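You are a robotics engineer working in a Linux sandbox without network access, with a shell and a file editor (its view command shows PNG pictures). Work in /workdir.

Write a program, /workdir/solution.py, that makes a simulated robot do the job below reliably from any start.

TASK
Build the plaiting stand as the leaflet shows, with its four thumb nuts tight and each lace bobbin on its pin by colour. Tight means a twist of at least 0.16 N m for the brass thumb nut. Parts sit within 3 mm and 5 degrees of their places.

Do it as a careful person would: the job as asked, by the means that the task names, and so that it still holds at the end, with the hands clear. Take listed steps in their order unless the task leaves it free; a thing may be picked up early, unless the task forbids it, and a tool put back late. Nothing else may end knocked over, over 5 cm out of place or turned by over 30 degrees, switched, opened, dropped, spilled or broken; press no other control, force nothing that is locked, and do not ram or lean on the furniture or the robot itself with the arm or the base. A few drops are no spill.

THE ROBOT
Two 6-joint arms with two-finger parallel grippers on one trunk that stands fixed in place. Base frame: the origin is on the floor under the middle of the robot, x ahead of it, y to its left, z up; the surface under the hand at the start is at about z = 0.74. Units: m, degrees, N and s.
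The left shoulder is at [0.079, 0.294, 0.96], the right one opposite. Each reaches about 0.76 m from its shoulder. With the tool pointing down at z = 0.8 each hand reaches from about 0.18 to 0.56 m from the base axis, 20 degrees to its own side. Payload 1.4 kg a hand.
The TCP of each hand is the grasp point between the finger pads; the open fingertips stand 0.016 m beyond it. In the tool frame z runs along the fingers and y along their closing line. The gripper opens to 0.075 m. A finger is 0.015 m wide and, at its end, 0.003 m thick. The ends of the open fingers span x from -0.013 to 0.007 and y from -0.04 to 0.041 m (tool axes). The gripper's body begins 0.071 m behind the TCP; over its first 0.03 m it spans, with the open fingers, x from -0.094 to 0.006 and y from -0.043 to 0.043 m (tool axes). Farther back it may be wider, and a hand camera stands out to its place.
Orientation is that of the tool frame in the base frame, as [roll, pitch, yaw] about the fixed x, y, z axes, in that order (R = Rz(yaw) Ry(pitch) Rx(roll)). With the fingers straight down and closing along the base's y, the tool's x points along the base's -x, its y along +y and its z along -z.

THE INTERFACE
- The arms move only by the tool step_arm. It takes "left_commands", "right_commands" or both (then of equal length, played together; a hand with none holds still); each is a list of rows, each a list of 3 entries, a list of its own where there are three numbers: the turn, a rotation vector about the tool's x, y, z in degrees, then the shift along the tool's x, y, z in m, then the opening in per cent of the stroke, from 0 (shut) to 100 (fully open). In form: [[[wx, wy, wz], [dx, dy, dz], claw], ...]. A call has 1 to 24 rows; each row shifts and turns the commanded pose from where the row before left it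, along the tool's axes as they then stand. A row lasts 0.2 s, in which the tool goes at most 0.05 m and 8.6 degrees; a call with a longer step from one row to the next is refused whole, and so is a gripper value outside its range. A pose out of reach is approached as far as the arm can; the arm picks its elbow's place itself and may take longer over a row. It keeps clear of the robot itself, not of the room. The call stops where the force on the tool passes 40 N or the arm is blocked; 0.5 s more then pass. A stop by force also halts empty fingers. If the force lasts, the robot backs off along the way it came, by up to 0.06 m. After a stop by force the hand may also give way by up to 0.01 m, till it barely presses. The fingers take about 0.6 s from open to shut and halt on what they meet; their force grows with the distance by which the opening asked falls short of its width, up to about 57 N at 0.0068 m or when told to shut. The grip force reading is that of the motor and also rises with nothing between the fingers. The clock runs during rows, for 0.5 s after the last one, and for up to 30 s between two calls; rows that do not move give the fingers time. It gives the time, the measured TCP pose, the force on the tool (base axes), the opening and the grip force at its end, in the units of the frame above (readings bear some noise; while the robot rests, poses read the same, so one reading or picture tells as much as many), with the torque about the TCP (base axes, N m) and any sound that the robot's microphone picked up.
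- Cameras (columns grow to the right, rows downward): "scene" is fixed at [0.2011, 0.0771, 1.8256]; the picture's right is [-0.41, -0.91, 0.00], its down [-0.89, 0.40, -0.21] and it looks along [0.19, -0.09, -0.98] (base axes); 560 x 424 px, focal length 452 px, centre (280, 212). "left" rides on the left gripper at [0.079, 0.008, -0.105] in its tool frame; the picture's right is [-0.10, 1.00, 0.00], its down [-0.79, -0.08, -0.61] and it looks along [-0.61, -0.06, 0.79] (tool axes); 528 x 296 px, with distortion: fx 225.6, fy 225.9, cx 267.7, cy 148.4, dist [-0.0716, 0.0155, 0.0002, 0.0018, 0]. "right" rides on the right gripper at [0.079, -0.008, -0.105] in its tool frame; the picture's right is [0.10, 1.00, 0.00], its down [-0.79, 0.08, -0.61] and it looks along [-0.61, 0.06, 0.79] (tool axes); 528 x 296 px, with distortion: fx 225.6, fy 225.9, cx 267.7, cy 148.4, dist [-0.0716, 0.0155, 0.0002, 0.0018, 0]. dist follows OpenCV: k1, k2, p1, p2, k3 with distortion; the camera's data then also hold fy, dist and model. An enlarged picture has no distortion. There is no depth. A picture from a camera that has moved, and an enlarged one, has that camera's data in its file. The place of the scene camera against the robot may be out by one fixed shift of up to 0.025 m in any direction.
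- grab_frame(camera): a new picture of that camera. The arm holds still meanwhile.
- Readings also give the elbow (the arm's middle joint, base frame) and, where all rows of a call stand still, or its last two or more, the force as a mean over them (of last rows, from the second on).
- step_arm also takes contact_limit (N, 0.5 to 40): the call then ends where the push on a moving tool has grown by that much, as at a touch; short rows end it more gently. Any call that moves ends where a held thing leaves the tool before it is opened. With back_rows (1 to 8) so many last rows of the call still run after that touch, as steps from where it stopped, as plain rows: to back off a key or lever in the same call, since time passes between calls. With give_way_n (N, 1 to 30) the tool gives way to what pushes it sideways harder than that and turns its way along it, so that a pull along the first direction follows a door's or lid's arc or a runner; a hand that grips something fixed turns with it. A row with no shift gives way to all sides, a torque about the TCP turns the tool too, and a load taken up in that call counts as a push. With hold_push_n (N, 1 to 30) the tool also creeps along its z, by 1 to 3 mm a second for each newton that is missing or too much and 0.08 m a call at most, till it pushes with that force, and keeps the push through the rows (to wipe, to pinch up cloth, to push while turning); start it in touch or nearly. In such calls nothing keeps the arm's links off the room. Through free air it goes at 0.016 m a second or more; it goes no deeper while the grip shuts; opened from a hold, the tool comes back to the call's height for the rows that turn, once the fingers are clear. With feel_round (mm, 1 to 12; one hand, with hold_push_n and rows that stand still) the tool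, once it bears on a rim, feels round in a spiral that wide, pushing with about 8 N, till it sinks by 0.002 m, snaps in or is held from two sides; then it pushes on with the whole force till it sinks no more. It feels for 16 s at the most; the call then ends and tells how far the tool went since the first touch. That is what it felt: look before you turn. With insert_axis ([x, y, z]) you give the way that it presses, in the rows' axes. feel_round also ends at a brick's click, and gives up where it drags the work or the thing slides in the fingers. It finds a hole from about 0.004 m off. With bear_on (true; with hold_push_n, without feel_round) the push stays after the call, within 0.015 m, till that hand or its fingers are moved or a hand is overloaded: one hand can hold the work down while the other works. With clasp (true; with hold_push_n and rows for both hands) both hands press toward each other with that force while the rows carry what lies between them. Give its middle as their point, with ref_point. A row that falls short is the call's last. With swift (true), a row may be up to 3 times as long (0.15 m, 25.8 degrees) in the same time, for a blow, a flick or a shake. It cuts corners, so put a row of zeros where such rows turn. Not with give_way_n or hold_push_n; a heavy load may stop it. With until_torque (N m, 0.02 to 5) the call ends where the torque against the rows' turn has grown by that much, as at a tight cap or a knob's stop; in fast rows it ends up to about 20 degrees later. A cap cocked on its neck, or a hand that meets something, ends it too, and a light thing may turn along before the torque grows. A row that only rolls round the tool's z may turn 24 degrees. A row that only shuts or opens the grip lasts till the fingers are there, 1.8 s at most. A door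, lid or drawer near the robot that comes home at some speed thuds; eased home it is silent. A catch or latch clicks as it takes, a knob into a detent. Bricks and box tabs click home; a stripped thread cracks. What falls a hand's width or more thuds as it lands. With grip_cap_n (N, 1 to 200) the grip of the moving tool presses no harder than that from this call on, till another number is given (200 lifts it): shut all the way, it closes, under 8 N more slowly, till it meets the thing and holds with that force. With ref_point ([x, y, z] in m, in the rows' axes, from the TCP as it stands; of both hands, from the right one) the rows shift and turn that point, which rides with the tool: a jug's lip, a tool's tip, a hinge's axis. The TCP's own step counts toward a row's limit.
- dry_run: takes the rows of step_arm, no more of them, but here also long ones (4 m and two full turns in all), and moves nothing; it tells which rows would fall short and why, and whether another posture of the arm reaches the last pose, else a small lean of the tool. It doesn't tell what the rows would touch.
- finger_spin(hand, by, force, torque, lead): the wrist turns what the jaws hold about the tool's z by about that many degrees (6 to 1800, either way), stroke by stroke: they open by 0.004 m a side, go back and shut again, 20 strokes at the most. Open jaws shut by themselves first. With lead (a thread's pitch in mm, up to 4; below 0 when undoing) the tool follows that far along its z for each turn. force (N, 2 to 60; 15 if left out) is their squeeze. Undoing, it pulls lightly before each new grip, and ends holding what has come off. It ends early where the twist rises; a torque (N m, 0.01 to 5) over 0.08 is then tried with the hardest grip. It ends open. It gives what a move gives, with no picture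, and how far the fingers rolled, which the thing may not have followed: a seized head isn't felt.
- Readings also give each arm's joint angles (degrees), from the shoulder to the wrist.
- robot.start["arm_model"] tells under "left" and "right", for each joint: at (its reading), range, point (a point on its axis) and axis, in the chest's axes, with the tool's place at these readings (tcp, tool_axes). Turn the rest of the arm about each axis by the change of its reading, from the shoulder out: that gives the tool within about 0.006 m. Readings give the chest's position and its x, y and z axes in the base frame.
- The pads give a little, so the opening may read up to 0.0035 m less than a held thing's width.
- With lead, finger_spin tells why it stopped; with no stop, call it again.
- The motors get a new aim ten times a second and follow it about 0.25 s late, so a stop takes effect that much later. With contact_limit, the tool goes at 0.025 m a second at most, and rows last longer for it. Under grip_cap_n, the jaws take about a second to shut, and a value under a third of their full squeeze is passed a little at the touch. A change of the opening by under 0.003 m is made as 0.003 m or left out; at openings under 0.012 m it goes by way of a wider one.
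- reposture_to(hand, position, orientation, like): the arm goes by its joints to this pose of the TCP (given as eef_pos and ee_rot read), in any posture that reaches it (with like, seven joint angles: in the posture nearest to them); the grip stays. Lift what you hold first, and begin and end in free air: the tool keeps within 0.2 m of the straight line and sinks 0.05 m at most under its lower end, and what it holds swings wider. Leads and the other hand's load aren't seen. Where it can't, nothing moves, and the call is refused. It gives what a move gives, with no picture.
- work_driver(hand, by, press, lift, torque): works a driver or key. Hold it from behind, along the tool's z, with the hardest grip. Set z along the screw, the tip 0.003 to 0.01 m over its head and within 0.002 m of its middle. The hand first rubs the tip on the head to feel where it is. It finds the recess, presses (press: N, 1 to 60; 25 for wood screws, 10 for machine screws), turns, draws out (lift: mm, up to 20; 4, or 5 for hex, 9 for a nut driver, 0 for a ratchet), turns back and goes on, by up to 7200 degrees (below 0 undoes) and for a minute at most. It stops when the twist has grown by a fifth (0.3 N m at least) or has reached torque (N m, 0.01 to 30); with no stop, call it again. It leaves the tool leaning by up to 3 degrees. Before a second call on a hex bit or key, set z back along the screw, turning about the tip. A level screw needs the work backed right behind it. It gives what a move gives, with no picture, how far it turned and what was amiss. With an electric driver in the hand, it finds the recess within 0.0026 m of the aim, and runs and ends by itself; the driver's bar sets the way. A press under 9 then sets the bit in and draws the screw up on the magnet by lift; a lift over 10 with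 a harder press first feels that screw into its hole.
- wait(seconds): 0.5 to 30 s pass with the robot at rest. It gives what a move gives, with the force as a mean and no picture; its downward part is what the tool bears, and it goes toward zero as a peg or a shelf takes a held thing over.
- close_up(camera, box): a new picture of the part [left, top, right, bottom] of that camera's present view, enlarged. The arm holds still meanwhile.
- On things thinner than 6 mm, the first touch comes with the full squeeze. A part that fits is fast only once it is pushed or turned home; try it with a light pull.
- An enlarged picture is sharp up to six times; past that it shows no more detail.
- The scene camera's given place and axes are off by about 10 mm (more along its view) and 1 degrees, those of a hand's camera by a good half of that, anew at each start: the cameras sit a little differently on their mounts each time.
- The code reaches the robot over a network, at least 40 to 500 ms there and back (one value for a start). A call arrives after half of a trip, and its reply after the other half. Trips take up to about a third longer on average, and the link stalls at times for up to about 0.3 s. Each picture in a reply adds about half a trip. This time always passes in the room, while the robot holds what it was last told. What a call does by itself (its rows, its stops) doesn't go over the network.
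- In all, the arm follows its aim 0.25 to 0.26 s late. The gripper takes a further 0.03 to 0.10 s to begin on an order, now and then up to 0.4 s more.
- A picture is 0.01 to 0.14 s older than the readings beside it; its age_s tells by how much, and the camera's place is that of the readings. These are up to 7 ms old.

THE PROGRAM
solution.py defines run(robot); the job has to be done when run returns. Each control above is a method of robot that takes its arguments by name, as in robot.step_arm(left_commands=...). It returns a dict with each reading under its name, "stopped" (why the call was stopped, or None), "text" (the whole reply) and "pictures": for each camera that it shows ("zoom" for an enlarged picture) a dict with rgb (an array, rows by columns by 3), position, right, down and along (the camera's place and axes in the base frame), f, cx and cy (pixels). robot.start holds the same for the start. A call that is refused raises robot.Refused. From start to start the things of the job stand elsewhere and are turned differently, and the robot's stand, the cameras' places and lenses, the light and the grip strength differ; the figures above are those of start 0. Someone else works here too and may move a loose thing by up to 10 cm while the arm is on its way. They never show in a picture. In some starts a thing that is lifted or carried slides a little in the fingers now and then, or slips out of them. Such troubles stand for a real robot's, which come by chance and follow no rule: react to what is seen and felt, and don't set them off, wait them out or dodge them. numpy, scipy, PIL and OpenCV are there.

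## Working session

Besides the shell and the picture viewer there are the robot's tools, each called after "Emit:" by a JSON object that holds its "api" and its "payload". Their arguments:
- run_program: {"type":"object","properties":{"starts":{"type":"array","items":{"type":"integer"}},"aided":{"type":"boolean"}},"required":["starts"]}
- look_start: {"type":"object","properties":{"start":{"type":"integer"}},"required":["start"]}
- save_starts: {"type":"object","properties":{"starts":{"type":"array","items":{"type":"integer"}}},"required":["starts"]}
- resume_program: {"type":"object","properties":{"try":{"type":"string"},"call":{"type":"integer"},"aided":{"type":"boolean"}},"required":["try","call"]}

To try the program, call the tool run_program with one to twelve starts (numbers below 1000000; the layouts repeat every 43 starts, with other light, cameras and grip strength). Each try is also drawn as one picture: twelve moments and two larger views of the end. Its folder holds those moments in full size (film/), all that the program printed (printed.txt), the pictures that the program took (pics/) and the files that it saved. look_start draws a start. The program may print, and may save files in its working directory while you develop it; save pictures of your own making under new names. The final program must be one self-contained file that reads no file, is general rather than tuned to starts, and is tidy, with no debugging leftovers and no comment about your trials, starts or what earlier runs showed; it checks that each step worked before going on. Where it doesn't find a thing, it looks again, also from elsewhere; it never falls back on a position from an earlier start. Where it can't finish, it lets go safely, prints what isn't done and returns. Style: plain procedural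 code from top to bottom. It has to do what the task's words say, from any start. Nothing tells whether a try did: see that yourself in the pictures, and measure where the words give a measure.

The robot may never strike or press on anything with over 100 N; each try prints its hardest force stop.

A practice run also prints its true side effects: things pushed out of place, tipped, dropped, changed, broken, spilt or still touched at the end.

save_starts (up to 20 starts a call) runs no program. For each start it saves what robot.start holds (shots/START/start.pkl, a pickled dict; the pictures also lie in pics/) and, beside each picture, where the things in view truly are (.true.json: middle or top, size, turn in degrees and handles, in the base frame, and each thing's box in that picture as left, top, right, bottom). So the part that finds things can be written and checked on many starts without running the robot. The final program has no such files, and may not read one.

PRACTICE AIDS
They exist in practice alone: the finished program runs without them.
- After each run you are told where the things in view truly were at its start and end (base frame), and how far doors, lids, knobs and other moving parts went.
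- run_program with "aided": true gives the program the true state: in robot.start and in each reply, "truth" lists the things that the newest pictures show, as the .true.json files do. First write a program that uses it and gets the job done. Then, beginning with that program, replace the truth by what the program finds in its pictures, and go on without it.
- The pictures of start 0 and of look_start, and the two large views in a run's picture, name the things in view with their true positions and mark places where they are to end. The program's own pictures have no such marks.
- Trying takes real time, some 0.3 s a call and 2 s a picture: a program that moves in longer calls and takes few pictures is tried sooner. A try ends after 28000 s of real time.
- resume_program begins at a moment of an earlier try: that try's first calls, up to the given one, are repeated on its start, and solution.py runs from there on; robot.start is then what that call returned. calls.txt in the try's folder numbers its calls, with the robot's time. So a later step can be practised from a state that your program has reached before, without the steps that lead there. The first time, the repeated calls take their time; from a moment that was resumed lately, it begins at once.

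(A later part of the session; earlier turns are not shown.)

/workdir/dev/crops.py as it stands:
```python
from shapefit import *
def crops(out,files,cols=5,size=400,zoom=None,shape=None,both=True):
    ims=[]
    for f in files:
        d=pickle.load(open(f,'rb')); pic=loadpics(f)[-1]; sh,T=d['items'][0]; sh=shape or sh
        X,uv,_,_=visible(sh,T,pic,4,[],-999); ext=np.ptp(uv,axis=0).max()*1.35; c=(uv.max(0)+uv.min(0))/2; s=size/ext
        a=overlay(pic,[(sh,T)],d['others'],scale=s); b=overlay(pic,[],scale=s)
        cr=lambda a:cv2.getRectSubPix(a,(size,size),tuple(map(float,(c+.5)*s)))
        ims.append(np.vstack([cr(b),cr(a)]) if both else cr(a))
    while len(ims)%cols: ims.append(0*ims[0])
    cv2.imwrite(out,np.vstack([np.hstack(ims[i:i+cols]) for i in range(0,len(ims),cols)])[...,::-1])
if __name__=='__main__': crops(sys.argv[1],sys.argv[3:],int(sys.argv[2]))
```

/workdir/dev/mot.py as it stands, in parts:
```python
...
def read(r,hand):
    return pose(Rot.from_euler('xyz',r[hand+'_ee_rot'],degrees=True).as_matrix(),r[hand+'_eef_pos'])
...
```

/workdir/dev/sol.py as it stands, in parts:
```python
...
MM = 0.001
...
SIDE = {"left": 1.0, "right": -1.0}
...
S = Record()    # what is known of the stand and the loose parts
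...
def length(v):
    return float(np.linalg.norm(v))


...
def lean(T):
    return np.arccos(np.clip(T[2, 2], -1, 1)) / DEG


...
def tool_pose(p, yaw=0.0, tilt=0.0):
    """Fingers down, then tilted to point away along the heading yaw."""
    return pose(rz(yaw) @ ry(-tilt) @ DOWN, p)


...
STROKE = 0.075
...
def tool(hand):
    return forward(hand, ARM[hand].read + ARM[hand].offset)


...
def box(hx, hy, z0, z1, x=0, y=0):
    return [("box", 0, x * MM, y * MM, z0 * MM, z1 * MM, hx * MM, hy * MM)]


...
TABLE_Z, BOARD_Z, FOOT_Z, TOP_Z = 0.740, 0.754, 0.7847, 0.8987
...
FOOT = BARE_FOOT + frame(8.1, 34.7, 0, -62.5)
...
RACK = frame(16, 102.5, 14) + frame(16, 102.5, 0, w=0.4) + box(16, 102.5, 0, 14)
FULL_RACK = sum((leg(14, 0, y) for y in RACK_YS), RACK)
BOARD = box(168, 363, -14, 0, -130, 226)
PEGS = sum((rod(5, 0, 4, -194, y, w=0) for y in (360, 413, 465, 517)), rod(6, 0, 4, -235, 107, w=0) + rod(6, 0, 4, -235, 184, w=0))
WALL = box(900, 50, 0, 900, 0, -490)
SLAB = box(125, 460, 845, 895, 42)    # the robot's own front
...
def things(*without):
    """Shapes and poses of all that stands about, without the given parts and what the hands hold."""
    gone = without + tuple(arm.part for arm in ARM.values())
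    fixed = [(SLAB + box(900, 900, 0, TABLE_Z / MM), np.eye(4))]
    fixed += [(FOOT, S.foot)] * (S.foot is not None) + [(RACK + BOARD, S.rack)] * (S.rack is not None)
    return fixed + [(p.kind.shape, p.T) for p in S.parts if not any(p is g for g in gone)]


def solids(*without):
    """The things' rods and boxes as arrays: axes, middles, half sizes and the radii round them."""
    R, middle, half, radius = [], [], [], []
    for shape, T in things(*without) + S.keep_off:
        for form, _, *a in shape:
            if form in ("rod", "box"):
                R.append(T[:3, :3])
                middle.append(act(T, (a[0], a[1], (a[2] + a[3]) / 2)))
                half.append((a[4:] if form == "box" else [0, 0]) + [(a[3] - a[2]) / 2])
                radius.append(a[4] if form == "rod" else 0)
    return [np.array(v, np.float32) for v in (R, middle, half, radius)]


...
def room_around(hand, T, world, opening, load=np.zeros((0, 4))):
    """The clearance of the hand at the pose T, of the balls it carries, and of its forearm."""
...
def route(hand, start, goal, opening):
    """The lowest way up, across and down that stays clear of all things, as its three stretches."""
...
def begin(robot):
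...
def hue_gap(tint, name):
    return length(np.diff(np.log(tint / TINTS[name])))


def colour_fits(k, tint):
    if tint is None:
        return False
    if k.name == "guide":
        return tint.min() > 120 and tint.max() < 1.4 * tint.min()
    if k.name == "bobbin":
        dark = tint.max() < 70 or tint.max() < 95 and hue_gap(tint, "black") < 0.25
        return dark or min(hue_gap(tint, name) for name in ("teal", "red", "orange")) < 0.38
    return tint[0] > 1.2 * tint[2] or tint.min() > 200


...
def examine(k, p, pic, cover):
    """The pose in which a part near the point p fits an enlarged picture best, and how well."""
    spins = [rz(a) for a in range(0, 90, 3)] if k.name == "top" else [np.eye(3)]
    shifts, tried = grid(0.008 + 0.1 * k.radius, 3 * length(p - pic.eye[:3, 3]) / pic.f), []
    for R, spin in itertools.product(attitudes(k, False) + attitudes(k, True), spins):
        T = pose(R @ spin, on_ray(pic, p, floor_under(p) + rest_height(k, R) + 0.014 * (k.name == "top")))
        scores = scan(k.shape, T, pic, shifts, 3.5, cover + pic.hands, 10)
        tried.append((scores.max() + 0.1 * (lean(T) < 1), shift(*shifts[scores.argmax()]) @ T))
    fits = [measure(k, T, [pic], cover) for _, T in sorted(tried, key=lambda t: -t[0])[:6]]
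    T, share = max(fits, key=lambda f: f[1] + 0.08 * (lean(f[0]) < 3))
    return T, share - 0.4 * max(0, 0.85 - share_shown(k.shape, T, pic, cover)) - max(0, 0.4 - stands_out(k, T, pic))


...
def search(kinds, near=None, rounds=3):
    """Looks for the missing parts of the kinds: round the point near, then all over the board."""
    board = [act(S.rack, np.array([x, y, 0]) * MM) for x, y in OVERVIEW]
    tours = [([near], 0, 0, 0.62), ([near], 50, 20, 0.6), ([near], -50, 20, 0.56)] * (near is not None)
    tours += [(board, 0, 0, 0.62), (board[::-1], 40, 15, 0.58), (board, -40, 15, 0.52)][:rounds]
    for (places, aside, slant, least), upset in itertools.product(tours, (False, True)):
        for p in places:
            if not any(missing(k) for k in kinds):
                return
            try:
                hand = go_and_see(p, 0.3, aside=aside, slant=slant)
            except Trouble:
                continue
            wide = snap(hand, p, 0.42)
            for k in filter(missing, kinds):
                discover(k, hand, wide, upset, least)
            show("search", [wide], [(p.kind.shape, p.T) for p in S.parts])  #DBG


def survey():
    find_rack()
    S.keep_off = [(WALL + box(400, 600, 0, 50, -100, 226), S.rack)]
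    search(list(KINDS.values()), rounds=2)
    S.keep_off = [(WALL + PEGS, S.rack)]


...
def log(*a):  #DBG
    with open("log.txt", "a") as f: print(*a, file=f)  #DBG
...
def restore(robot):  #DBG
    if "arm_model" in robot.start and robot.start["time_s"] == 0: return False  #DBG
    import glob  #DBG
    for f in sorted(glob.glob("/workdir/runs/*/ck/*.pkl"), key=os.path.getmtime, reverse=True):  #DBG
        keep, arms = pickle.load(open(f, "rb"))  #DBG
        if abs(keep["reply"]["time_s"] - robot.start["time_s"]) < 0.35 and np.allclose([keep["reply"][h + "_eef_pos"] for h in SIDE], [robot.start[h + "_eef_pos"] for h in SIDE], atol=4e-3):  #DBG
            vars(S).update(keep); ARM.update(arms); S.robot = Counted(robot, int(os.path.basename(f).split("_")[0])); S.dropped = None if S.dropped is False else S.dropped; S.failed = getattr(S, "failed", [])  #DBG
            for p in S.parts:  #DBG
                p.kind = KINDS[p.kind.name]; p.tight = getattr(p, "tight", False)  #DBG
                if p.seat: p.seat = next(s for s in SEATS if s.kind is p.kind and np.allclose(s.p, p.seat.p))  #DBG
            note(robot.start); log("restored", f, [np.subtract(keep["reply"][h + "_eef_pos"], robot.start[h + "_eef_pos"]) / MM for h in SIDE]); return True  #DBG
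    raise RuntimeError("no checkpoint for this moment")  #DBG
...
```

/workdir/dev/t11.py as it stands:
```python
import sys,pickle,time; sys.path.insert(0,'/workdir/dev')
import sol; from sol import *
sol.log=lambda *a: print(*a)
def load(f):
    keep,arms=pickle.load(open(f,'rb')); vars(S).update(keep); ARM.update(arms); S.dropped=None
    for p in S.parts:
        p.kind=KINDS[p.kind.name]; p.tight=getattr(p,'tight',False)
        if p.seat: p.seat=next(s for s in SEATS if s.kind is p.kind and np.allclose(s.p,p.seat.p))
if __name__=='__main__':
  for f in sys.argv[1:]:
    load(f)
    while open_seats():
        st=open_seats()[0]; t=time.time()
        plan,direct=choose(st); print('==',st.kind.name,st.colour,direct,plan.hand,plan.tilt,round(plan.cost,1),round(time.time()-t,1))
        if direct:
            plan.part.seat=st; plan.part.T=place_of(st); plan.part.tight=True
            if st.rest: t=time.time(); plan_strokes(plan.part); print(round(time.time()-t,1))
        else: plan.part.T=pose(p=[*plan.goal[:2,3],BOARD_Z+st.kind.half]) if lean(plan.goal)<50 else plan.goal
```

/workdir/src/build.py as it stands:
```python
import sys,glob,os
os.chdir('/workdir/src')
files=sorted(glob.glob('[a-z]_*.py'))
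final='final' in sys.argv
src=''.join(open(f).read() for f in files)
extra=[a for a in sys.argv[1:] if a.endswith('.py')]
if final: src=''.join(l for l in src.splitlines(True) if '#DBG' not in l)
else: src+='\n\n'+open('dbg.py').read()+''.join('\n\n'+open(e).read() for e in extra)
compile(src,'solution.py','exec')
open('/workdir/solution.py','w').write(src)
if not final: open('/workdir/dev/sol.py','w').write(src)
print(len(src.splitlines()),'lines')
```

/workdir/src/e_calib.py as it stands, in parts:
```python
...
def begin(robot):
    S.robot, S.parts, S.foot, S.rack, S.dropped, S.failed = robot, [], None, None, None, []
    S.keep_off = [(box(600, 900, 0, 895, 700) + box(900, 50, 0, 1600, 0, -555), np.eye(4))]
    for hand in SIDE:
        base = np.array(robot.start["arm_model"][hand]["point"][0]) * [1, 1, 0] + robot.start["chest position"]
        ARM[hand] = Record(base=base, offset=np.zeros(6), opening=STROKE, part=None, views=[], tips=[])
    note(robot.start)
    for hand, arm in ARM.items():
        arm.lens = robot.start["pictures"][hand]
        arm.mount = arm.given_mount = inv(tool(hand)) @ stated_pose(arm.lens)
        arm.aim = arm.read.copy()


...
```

```bash
cd /workdir/runs; for s in 2 6 11 19; do echo == $s; grep 'seen' 035_start$s/log.txt | grep -v '^   \[' | grep -v 'seen bobbin 0.[6-9].*\] 0 \[' | cut -c1-110; done; cd ../dev; python3 crops.py /tmp/a.png 6 $(for s in 2 6 11 19; do python3 - <<EOF
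import glob,pickle,numpy as np
for f in sorted(glob.glob('/workdir/runs/035_start$s/dbg/*seen*.pkl')):
    d=pickle.load(open(f,'rb'))
    if d['items'][0][1][2,2]<0.99: print(f)
EOF
done | head -12)
```

```text
== 2
   seen weight 0.42 1.0 0.55 [423. -48. 774.] 90 [67. 36. 21.] 2 True True
   seen weight 0.39 1.0 0.95 [401. -94. 770.] 48 [129.  92.  59.] 2 True True
   seen weight 0.29 0.75 0.85 [434. -19. 760.] 0 [172. 122.  91.] 2 True True
   seen bobbin 0.29 0.72 0.86 [ 399. -112.  771.] 0 [70. 39. 22.] 3 False True
   seen bobbin 0.38 0.87 0.92 [365. -56. 771.] 0 [47. 16. 16.] 3 True True
   seen bobbin 0.37 0.81 0.78 [427. -56. 771.] 0 [71. 37. 19.] 3 False True
   seen bobbin 0.3 0.86 0.59 [ 511. -165.  771.] 0 [85. 62. 43.] 3 True True
   seen weight 0.88 1.0 1.0 [216. -65. 756.] 45 [57. 42. 19.] 2 True True
   seen weight 0.92 0.85 1.0 [230.   7. 757.] 1 [255. 255. 230.] 1 True True
   seen bobbin 0.4 0.74 0.88 [215. -71. 754.] 89 None 3 False False
   seen nut 0.25 0.52 0.71 [209. -77. 746.] 0 [ 7. 10. 10.] 4 False False
   seen top 0.13 0.42 0.58 [572. -65. 761.] 0 [68. 93. 80.] 1 True False
   seen bobbin 0.35 0.77 0.73 [370.   3. 771.] 0 [15. 36. 33.] 1 False True
   seen guide 0.8 1.0 0.79 [266. 161. 764.] 0 [181. 199. 222.] 1 True True
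   seen nut 0.86 0.99 1.0 [332. 298. 760.] 0 [229. 210. 117.] 4 True True
   seen nut 0.57 0.99 1.0 [410. 335. 766.] 49 [124. 102.  73.] 3 True True
   seen nut 0.09 0.3 0.79 [217. -53. 746.] 0 None 3 False False
   seen top 0.85 0.99 1.0 [467. 393. 774.] 1 [214. 185. 137.] 1 True True
   seen nut 0.85 0.9 1.0 [334. 455. 760.] 0 [219. 210. 125.] 3 True True
   seen nut 0.85 1.0 1.0 [235. 350. 760.] 0 [231. 246. 181.] 2 True True
   seen nut 0.83 0.99 1.0 [356. 411. 760.] 0 [209. 189. 101.] 1 True True
== 6
   seen guide 0.17 1.0 0.37 [399. -77. 764.] 0 [131. 140. 142.] 1 True True
   seen weight 0.4 1.0 0.91 [412. -85. 769.] 46 [150. 104.  68.] 2 True True
   seen weight 0.36 1.0 0.95 [482. -87. 770.] 45 [133.  64.  59.] 2 True True
   seen weight 0.36 1.0 0.52 [489. -42. 773.] 47 [119. 107.  74.] 2 True True
   seen bobbin 0.84 0.75 1.0 [485. -87. 766.] 1 [169.  72.  77.] 8 True True
   seen bobbin 0.8 0.75 1.0 [415. -85. 767.] 1 [237. 151.  99.] 7 True True
   seen bobbin 0.83 0.75 1.0 [486. -30. 766.] 2 [228. 141.  85.] 6 True True
   seen bobbin 0.81 0.75 0.97 [ 525. -180.  767.] 1 [ 30.  93. 102.] 5 True True
   seen bobbin 0.37 0.87 0.75 [ 415. -103.  771.] 0 [95. 57. 35.] 4 False True
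   seen bobbin 0.36 0.86 0.69 [ 476. -105.  771.] 0 [58. 27. 28.] 4 False True
   seen bobbin 0.33 0.85 0.81 [ 530. -173.  776.] 44 [ 34. 108. 116.] 4 False True
   seen bobbin 0.45 0.87 0.82 [ 517. -193.  772.] 89 [28. 40. 42.] 4 False True
   seen bobbin 0.8 0.96 0.76 [ 533. -224.  747.] 89 [24. 25. 27.] 4 True True
   seen nut 0.73 0.99 0.55 [383.  81. 763.] 38 [50. 37. 32.] 4 True True
   seen weight 0.81 0.66 0.97 [308.  64. 757.] 1 [256. 255. 214.] 2 True True
   seen weight 0.25 0.75 0.71 [500.  31. 760.] 0 [90. 76. 67.] 1 True True
   seen weight 0.38 1.0 0.95 [415. -27. 770.] 49 [115.  48.  49.] 1 True True
   seen nut 0.49 0.99 0.47 [284. 215. 764.] 43 [163. 173. 177.] 3 True False
   seen weight 0.19 0.51 0.81 [ 478. -123.  760.] 0 [114.  43.  43.] 1 False True
   seen nut 0.5 0.35 1.0 [ 482. -124.  764.] 53 [39. 26. 15.] 3 False True
   seen nut 0.46 0.36 0.97 [ 400. -121.  766.] 47 [175. 103.  56.] 3 True True
   seen nut 0.69 0.65 0.94 [ 530. -269.  749.] 26 [136. 112.  77.] 3 True True
   seen guide 0.75 0.66 0.43 [303. 247. 764.] 0 [201. 211. 224.] 1 True True
   seen nut 0.84 0.99 1.0 [385. 302. 760.] 0 [200. 167.  86.] 2 True True
   seen nut 0.54 0.99 1.0 [464. 340. 766.] 47 [170. 137.  99.] 1 True True
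   seen top 0.83 0.93 1.0 [520. 394. 773.] 1 [223. 182. 128.] 1 True True
   seen weight 0.8 0.82 1.0 [322. 401. 760.] 0 [238. 231. 160.] 1 True True
   seen nut 0.85 1.0 1.0 [300. 342. 760.] 0 [240. 215. 123.] 1 True True
== 11
   seen weight 0.33 1.0 0.75 [ 356. -365.  771.] 46 [60. 59. 61.] 2 True False
   seen weight 0.23 0.68 0.77 [ 365. -227.  760.] 0 [124. 114.  92.] 2 True True
   seen weight 0.34 1.0 0.95 [ 389. -282.  766.] 22 [168.  72.  71.] 2 True True
   seen bobbin 0.73 0.75 1.0 [ 386. -286.  767.] 1 [162.  68.  69.] 8 True True
   seen bobbin 0.73 0.75 1.0 [ 367. -235.  767.] 1 [228. 140.  91.] 6 True True
   seen bobbin 0.27 0.87 0.74 [ 359. -256.  771.] 0 [74. 40. 22.] 5 False True
   seen bobbin 0.48 0.93 0.76 [ 458. -360.  776.] 55 [116.  84.  55.] 5 True True
   seen top 0.27 0.83 0.43 [ 352. -256.  779.] 1 [130. 125. 118.] 1 True False
   seen guide 0.25 1.0 0.57 [ 253. -240.  777.] 21 [135. 135. 136.] 1 True True
   seen guide 0.15 0.95 0.54 [ 396. -275.  764.] 0 [122. 121. 123.] 1 False True
   seen weight 0.86 0.78 1.0 [ 249. -222.  756.] 1 [256. 242. 144.] 2 True True
   seen weight 0.34 1.0 1.0 [ 245. -231.  768.] 23 [256. 246. 147.] 1 True True
   seen weight 0.21 0.77 0.86 [ 309. -241.  760.] 0 [59. 30. 27.] 1 True True
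   seen bobbin 0.7 0.76 1.0 [ 315. -285.  767.] 2 [222. 128.  68.] 5 True True
   seen bobbin 0.84 0.76 1.0 [ 315. -228.  767.] 2 [175.  69.  68.] 4 True True
   seen bobbin 0.82 0.81 0.99 [ 424. -432.  749.] 89 [ 31. 102. 105.] 3 True True
   seen nut 0.48 0.52 0.97 [ 310. -234.  763.] 20 None 4 False False
   seen guide 0.29 0.75 0.47 [ 480. -129.  781.] 51 [ 77. 102.  84.] 1 True False
   seen guide 0.72 0.78 0.47 [208. -92. 765.] 0 [233. 232. 232.] 1 True True
   seen weight 0.18 0.75 0.55 [282.  93. 760.] 0 [133. 131. 118.] 1 True False
   seen nut 0.79 0.94 1.0 [278. 101. 760.] 0 [255. 227. 118.] 4 True True
   seen nut 0.41 0.58 0.6 [214.  91. 766.] 50 [220. 191. 112.] 3 True True
   seen nut 0.33 0.76 0.73 [275.  88. 760.] 0 [61. 50. 27.] 3 True True
   seen top 0.75 0.68 0.86 [412. 196. 773.] 0 [229. 193. 137.] 1 True True
   seen weight 0.72 0.82 1.0 [212. 117. 760.] 0 [222. 185.  88.] 1 True True
   seen nut 0.79 1.0 1.0 [277. 204. 760.] 0 [210. 176.  87.] 3 True True
   seen nut 0.77 1.0 1.0 [276. 152. 760.] 0 [184. 150.  71.] 2 True True
   seen nut 0.83 0.99 1.0 [300. 285. 760.] 0 [245. 223. 124.] 1 True True
== 19
   seen weight 0.31 0.83 0.89 [ 417. -270.  760.] 0 [197. 158. 115.] 2 True True
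   seen weight 0.37 0.99 0.95 [ 442. -129.  767.] 24 [181. 116.  70.] 2 True True
   seen weight 0.37 0.69 0.84 [ 370. -187.  768.] 22 [212. 125.  71.] 2 True True
   seen bobbin 0.79 0.76 0.96 [ 475. -191.  767.] 1 [148.  54.  50.] 8 True True
   seen bobbin 0.77 0.76 0.99 [ 442. -132.  767.] 1 [241. 139.  76.] 7 True True
   seen bobbin 0.4 0.94 0.92 [ 437. -149.  774.] 20 [87. 45. 24.] 5 False True
   seen bobbin 0.44 1.0 0.89 [ 468. -200.  777.] 28 [72. 27. 26.] 5 False True
   seen bobbin 0.49 0.81 0.65 [ 515. -256.  777.] 55 [97. 68. 45.] 5 True True
   seen nut 0.36 0.99 0.77 [ 376. -180.  766.] 23 [234. 139.  80.] 4 True True
   seen nut 0.46 0.97 0.55 [ 379. -190.  764.] 88 [198. 150.  93.] 4 True True
   seen weight 0.34 0.5 0.7 [ 371. -199.  766.] 21 [102.  55.  30.] 2 True True
   seen weight 0.38 1.0 0.93 [ 369. -140.  773.] 52 [62. 26. 23.] 2 True True
   seen weight 0.23 0.75 0.83 [ 375. -122.  760.] 0 [131.  83.  66.] 2 True True
   seen bobbin 0.82 0.76 1.0 [ 371. -134.  766.] 2 [160.  57.  53.] 5 True True
   seen bobbin 0.8 0.76 0.99 [439. -77. 766.] 2 [51. 49. 49.] 4 True True
   seen bobbin 0.82 0.76 1.0 [370. -77. 766.] 2 [ 53. 155. 155.] 3 True True
   seen bobbin 0.46 0.52 0.92 [ 369. -192.  771.] 0 [213. 119.  58.] 2 True True
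   seen bobbin 0.21 1.0 0.1 [ 378. -286.  767.] 87 [101.  98.  96.] 2 True False
   seen bobbin 0.85 0.81 1.0 [ 485. -349.  748.] 88 [22. 92. 91.] 2 True False
   seen nut 0.39 0.7 0.97 [ 383. -180.  765.] 23 [212. 119.  58.] 4 True True
   seen nut 0.54 0.7 0.44 [ 368. -193.  765.] 49 [126.  90.  53.] 4 True True
   seen guide 0.25 0.99 0.55 [247.  90. 771.] 25 [139. 138. 128.] 1 True True
   seen weight 0.85 0.73 1.0 [260.  95. 757.] 1 [256. 224. 118.] 2 True True
   seen weight 0.38 1.0 0.95 [ 373. -192.  772.] 45 [169.  98.  51.] 1 True True
   seen weight 0.4 1.0 1.0 [257.  78. 768.] 20 [255. 250. 129.] 1 True True
   seen bobbin 0.13 0.25 0.65 [ 510. -195.  767.] 89 None 1 True False
   seen bobbin 0.31 0.72 0.72 [ 356. -189.  771.] 0 [104.  57.  30.] 1 False True
   seen nut 0.75 0.9 0.85 [246. 166. 760.] 0 [256. 256. 207.] 4 True True
   seen nut 0.31 0.78 0.7 [245. 149. 760.] 0 [87. 64. 28.] 3 True True
   seen weight 0.1 0.52 0.43 [332. 214. 760.] 0 [103. 103.  81.] 1 True True
   seen bobbin 0.21 0.74 0.75 [330. 206. 771.] 0 [239. 191.  85.] 1 True False
   seen nut 0.82 0.99 1.0 [340. 212. 760.] 0 [208. 167.  74.] 3 True True
   seen top 0.77 0.63 0.78 [463. 293. 772.] 0 [218. 169. 104.] 1 True True
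   seen guide 0.89 0.99 0.72 [329. 435. 759.] 25 [198. 198. 189.] 1 True True
   seen weight 0.74 0.82 1.0 [260. 222. 760.] 0 [240. 233. 140.] 1 True True
   seen bobbin 0.2 0.86 0.76 [325. 287. 771.] 0 [190. 148.  63.] 1 True False
   seen nut 0.82 1.0 1.0 [327. 352. 760.] 0 [211. 166.  73.] 2 True True
   seen nut 0.76 1.0 1.0 [339. 287. 760.] 0 [200. 155.  67.] 1 True True
   seen bobbin 0.8 0.98 1.0 [ 485. -346.  751.] 89 [27. 85. 84.] 1 True TrueException ignored on flushing sys.stdout:
BrokenPipeError: [Errno 32] Broken pipe
Exception ignored on flushing sys.stdout:
BrokenPipeError: [Errno 32] Broken pipe
```

```bash
cd /workdir/dev; cat > pick.py <<'EOF'
import sys,re
# usage: pick.py run regex -> pkl files of the pictures shown right after matching log lines
run,pat=sys.argv[1:3]; L=open(f'/workdir/runs/{run}/log.txt').read().splitlines()
for i,l in enumerate(L):
    if re.search(pat,l) and not l.startswith('   ['):
        m=re.match(r'   \[(\S+) ',L[i+1]) if i+1<len(L) else None
        if m: print(f'/workdir/runs/{run}/dbg/{m.group(1)}.pkl')
EOF
python3 crops.py /tmp/a.png 5 $(python3 pick.py 035_start2 'seen weight 0.88|seen nut 0.57'; python3 pick.py 035_start6 'seen nut 0.(73|69|54)|seen bobbin 0.8 0.96|seen bobbin 0.84'; python3 pick.py 035_start19 'seen bobbin 0.85|seen guide 0.89|seen bobbin 0.8 0.98')
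```

```text
(no output)
```

View /tmp/a.png

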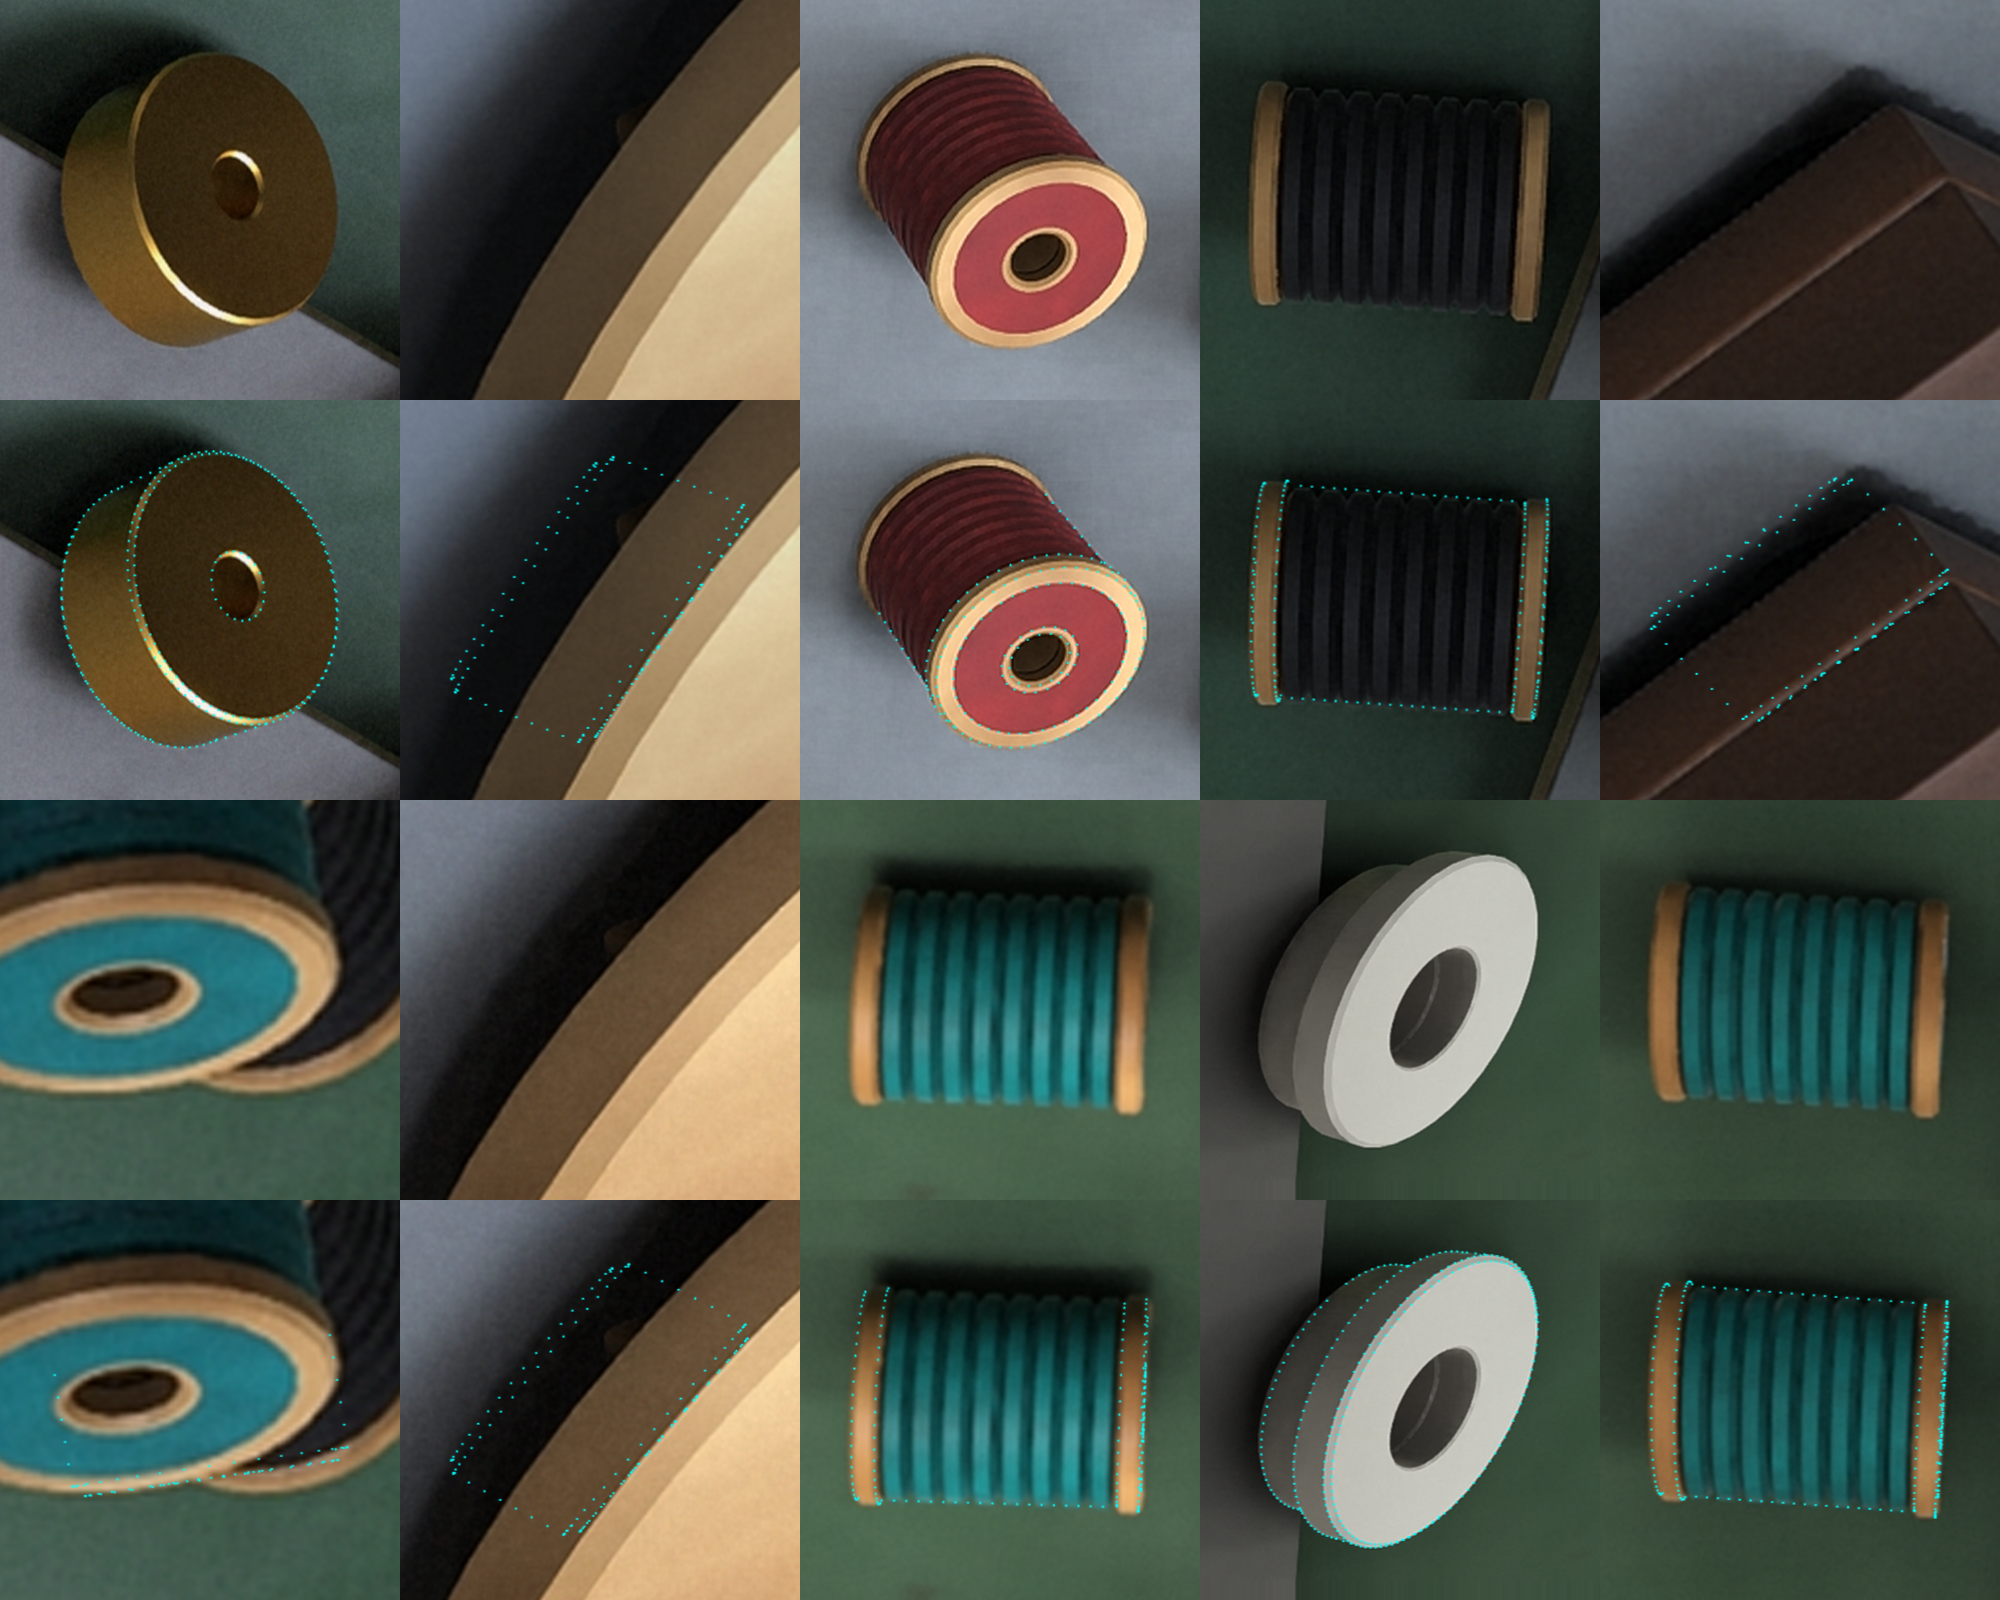

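```bash
cd /workdir/src && python3 - <<'EOF'
def sub(f,a,b):
    s=open(f).read(); assert s.count(a)==1,(f,a,s.count(a)); open(f,'w').write(s.replace(a,b))
sub('d_world.py','''    fixed = [(SLAB + box(900, 900, 0, TABLE_Z / MM), np.eye(4))]
    fixed += [(FOOT, S.foot)] * (S.foot is not None) + [(RACK + BOARD, S.rack)] * (S.rack is not None)
''','''    fixed = [(SLAB, np.eye(4))] + [(FOOT, S.foot)] * (S.foot is not None) + [(RACK, S.rack)] * (S.rack is not None)
''')
sub('d_world.py','''things(*without) + S.keep_off:''','''things(*without) + S.keep_off + [(TABLE, np.eye(4))]:''')
sub('c_shapes.py','''BOARD = box(168''','''TABLE = box(900, 900, 0, TABLE_Z / MM)
BOARD = box(168''')
sub('f_find.py','''[(WALL + PEGS, S.rack)]''','''[(WALL + BOARD + PEGS, S.rack)]''')
sub('f_find.py','''        dark = tint.max() < 70 or tint.max() < 95 and hue_gap(tint, "black") < 0.25
        return dark or min(hue_gap(tint, name) for name in ("teal", "red", "orange")) < 0.38
''','''        return hue_gap(tint, "black") > 0.4 or tint.max() < 100
''')
sub('f_find.py','''    T, share = max(fits, key=lambda f: f[1] + 0.08 * (lean(f[0]) < 3))
''','''    ray = (p - pic.eye[:3, 3]) / length(p - pic.eye[:3, 3])
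    fits = [(T, share * (k.half > k.radius or abs(T[:3, 2] @ ray) > 0.25)) for T, share in fits]    # seen on edge, a disc is like any edge
    T, share = max(fits, key=lambda f: f[1] + 0.08 * (lean(f[0]) < 3))
''')
sub('f_find.py','''[([near], 0, 0, 0.62), ([near], 50, 20, 0.6), ([near], -50, 20, 0.56)]''','''[([near], 0, 0, 0.66), ([near], 50, 20, 0.62), ([near], -50, 20, 0.58)]''')
sub('f_find.py','''[(board, 0, 0, 0.62), (board[::-1], 40, 15, 0.58), (board, -40, 15, 0.52)]''','''[(board, 0, 0, 0.66), (board[::-1], 40, 15, 0.62), (board, -40, 15, 0.55)]''')
sub('dbg.py','''S.failed = getattr(S, "failed", [])''','''S.failed = getattr(S, "failed", []); S.keep_off = [(WALL + BOARD + PEGS, S.rack)]''')
EOF
python3 build.py; cd ../dev; sed -i "s/ARM.update(arms); S.dropped=None/ARM.update(arms); S.dropped=None; S.failed=getattr(S,'failed',[]); S.keep_off=[(WALL+BOARD+PEGS,S.rack)]/" t11.py; cat > t18.py <<'EOF'
import sys,pickle,glob; sys.path.insert(0,'/workdir/dev')
from sol import *
for s in range(20):
    st=pickle.load(open(f'/workdir/shots/{s}/start.pkl','rb'))
    begin(Record(start=st))
    out=[]
    for h in SIDE:
        rest = tool_pose([0.24, 0.385 * SIDE[h], 1.0], 0, 5)
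        out.append((h,tool(h)[:3,3].round(3).tolist(),round(room_around(h,tool(h),solids(),STROKE),3),route(h,tool(h),rest,STROKE) is not None))
    print(s,out)
EOF
python3 t18.py
```

```text
1840 lines
0 [('left', [0.336, 0.204, 0.984], 0.03, True), ('right', [0.288, -0.426, 0.981], 0.014, True)]
1 [('left', [0.328, 0.22, 0.985], 0.03, True), ('right', [0.277, -0.443, 1.021], -0.003, False)]
2 [('left', [0.305, 0.251, 0.983], 0.03, True), ('right', [0.289, -0.421, 0.982], 0.019, True)]
3 [('left', [0.317, 0.104, 0.985], 0.03, True), ('right', [0.253, -0.471, 1.016], -0.031, False)]
4 [('left', [0.313, 0.118, 0.985], 0.03, True), ('right', [0.257, -0.466, 1.027], -0.026, False)]
5 [('left', [0.324, 0.227, 0.983], 0.03, True), ('right', [0.297, -0.41, 0.981], 0.03, True)]
6 [('left', [0.343, 0.262, 0.985], 0.03, True), ('right', [0.29, -0.423, 1.004], 0.017, True)]
7 [('left', [0.28, 0.432, 0.98], 0.03, True), ('right', [0.337, -0.205, 0.984], 0.03, True)]
8 [('left', [0.295, 0.153, 0.984], 0.03, True), ('right', [0.271, -0.448, 0.98], -0.008, False)]
9 [('left', [0.267, 0.061, 0.984], 0.03, True), ('right', [0.324, -0.226, 0.984], 0.03, True)]
10 [('left', [0.27, 0.197, 1.034], 0.03, True), ('right', [0.294, -0.415, 1.006], 0.025, True)]
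11 [('left', [0.271, 0.019, 0.985], 0.03, True), ('right', [0.308, -0.247, 1.021], 0.03, True)]
12 [('left', [0.317, 0.104, 0.986], 0.03, True), ('right', [0.262, -0.465, 0.982], -0.026, False)]
13 [('left', [0.262, 0.082, 1.011], 0.03, True), ('right', [0.332, -0.21, 0.984], 0.03, True)]
14 [('left', [0.252, 0.1, 1.008], 0.03, True), ('right', [0.304, -0.135, 0.984], 0.03, True)]
15 [('left', [0.26, 0.084, 1.013], 0.03, True), ('right', [0.26, -0.463, 1.026], -0.024, False)]
16 [('left', [0.316, 0.107, 0.983], 0.03, True), ('right', [0.331, -0.214, 0.984], 0.03, True)]
17 [('left', [0.305, 0.138, 0.984], 0.03, True), ('right', [0.305, -0.139, 0.984], 0.03, True)]
18 [('left', [0.296, 0.156, 0.984], 0.03, True), ('right', [0.263, -0.461, 1.026], -0.021, False)]
19 [('left', [0.302, 0.141, 0.984], 0.03, True), ('right', [0.3, -0.14, 0.983], 0.03, True)]
```

```bash
cd /workdir/src && python3 - <<'EOF'
def sub(f,a,b):
    s=open(f).read(); assert s.count(a)==1,(f,a,s.count(a)); open(f,'w').write(s.replace(a,b))
sub('e_calib.py','''    S.keep_off = [(box(600, 900, 0, 895, 700) + box(900, 50, 0, 1600, 0, -555), np.eye(4))]
''','''    side = min(-555, robot.start["right_eef_pos"][1] / MM - 125)
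    S.keep_off = [(box(600, 900, 0, 895, 700) + box(900, 50, 0, 1600, 0, side), np.eye(4))]
''')
EOF
python3 build.py; cd ../dev; python3 t18.py | grep -c False; sed -i 's/^sol.log=.*/sol.log=lambda *a: None/; s/st=open_seats()\[0\]; t=time.time()/st=open_seats()[0]; t=time.time(); n+=1\n        if n>32: break/; s/    load(f)$/    load(f); n=0; print(f)/' t11.py; sed -i "s/        plan,direct=choose(st); print('==',st.kind.name,st.colour,direct,plan.hand,plan.tilt,round(plan.cost,1),round(time.time()-t,1))/        try: plan,direct=choose(st)\n        except Trouble as e: print('FAIL',e,round(time.time()-t)); p=parts_for(st)[0]; p.seat=st; p.T=place_of(st); p.tight=True; continue\n        print(st.kind.name[:3],'' if direct else 'RELAY lean %d->%d'%(lean(plan.start),lean(plan.goal)),plan.hand[0],plan.tilt,'c%.0f'%plan.cost,'%.0fs'%(time.time()-t),end=' | ')/; s/t=time.time(); plan_strokes(plan.part); print(round(time.time()-t,1))/b=plan_strokes(plan.part); print('strokes',b.hand[0],b.tilt,round(b.first-b.last),end=' | ')/" t11.py; export OMP_NUM_THREADS=1 OPENBLAS_NUM_THREADS=1; (timeout 550 python3 t11.py ../runs/035_start{2,11}/ck/*survey.pkl > /tmp/o1 2>&1 & timeout 550 python3 t11.py ../runs/035_start{19,6}/ck/*survey.pkl > /tmp/o2 2>&1; wait); cat /tmp/o1 /tmp/o2
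```

```text
1841 lines
0
../runs/035_start2/ck/83_survey.pkl
FAIL no way is open to take a weight 44
FAIL no way is open to take a weight 21
leg  l 25 c18 8s | leg  l 35 c21 5s | leg  r 30 c20 4s | leg  l 45 c27 2s | top  l 10 c4 0s | nut  l 10 c1 1s | strokes l 15 120 | nut  l 10 c0 0s | strokes l 15 120 | nut  l 10 c1 1s | strokes l 15 120 | nut  l 5 c7 0s | strokes l 15 120 | gui  l 10 c15 3s | bob  l 20 c5 2s | bob  l 40 c15 1s | bob  l 30 c11 7s | bob  l 10 c3 1s | bob  l 10 c13 7s | bob  l 15 c5 1s | bob  l 10 c1 2s | bob  l 35 c11 2s | ../runs/035_start11/ck/83_survey.pkl
wei  l -20 c18 8s | FAIL no way is open to take a weight 26
leg  r 10 c7 2s | leg  r 10 c7 2s | leg  r 10 c8 3s | leg  r 10 c8 1s | top  l 10 c5 0s | nut  r 15 c2 1s | strokes r 15 120 | nut  r 10 c1 1s | strokes r 15 120 | nut  l 10 c0 0s | strokes r 15 120 | nut  l 15 c6 1s | strokes r 15 120 | gui RELAY lean 0->0 r -15 c21 36s | gui  r 10 c14 4s | bob  r 20 c9 1s | bob RELAY lean 89->24 r 75 c32 44s | bob  r 20 c5 0s | bob  r 20 c5 1s | bob  r 10 c1 8s | bob  r 15 c3 0s | bob  r 10 c1 0s | bob  r 0 c10 6s | bob  r 10 c1 0s | ../runs/035_start19/ck/103_survey.pkl
wei  l 5 c6 5s | FAIL no way is open to take a weight 20
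leg  r 25 c16 5s | leg  r 40 c24 7s | leg  r 15 c12 4s | leg  r 25 c20 3s | top  l 10 c4 0s | nut  l 20 c4 2s | strokes l 25 120 | nut  l 15 c5 1s | strokes l 15 120 | nut  r 20 c4 1s | strokes l 15 120 | nut  l 10 c3 0s | strokes l 15 120 | gui  l 15 c18 4s | bob  l 30 c9 0s | bob  r 25 c7 8s | bob RELAY lean 88->0 r 50 c23 13s | bob  l 25 c9 0s | bob  r 35 c18 10s | bob  l 30 c9 2s | bob  r 15 c5 2s | bob  l 30 c10 2s | bob  r 25 c7 1s | ../runs/035_start6/ck/85_survey.pkl
wei  l 10 c3 4s | FAIL no way is open to take a weight 20
leg  l 35 c22 9s | leg  l 45 c24 5s | leg  r 35 c21 4s | leg  l 55 c31 3s | top  l 10 c3 0s | nut  l 15 c3 1s | strokes l 15 120 | nut  l 10 c1 2s | strokes l 15 120 | nut  r 35 c13 1s | strokes l 15 120 | FAIL no way is open to take a nut 23
gui  l 10 c12 2s | bob  l 20 c13 2s | FAIL no way is open to take a bobbin 26
bob  l 20 c7 2s | bob  l 15 c6 4s | bob  l 30 c10 1s | bob  r 55 c18 3s | bob  l 15 c4 2s | bob  l 20 c5 1s | 
```

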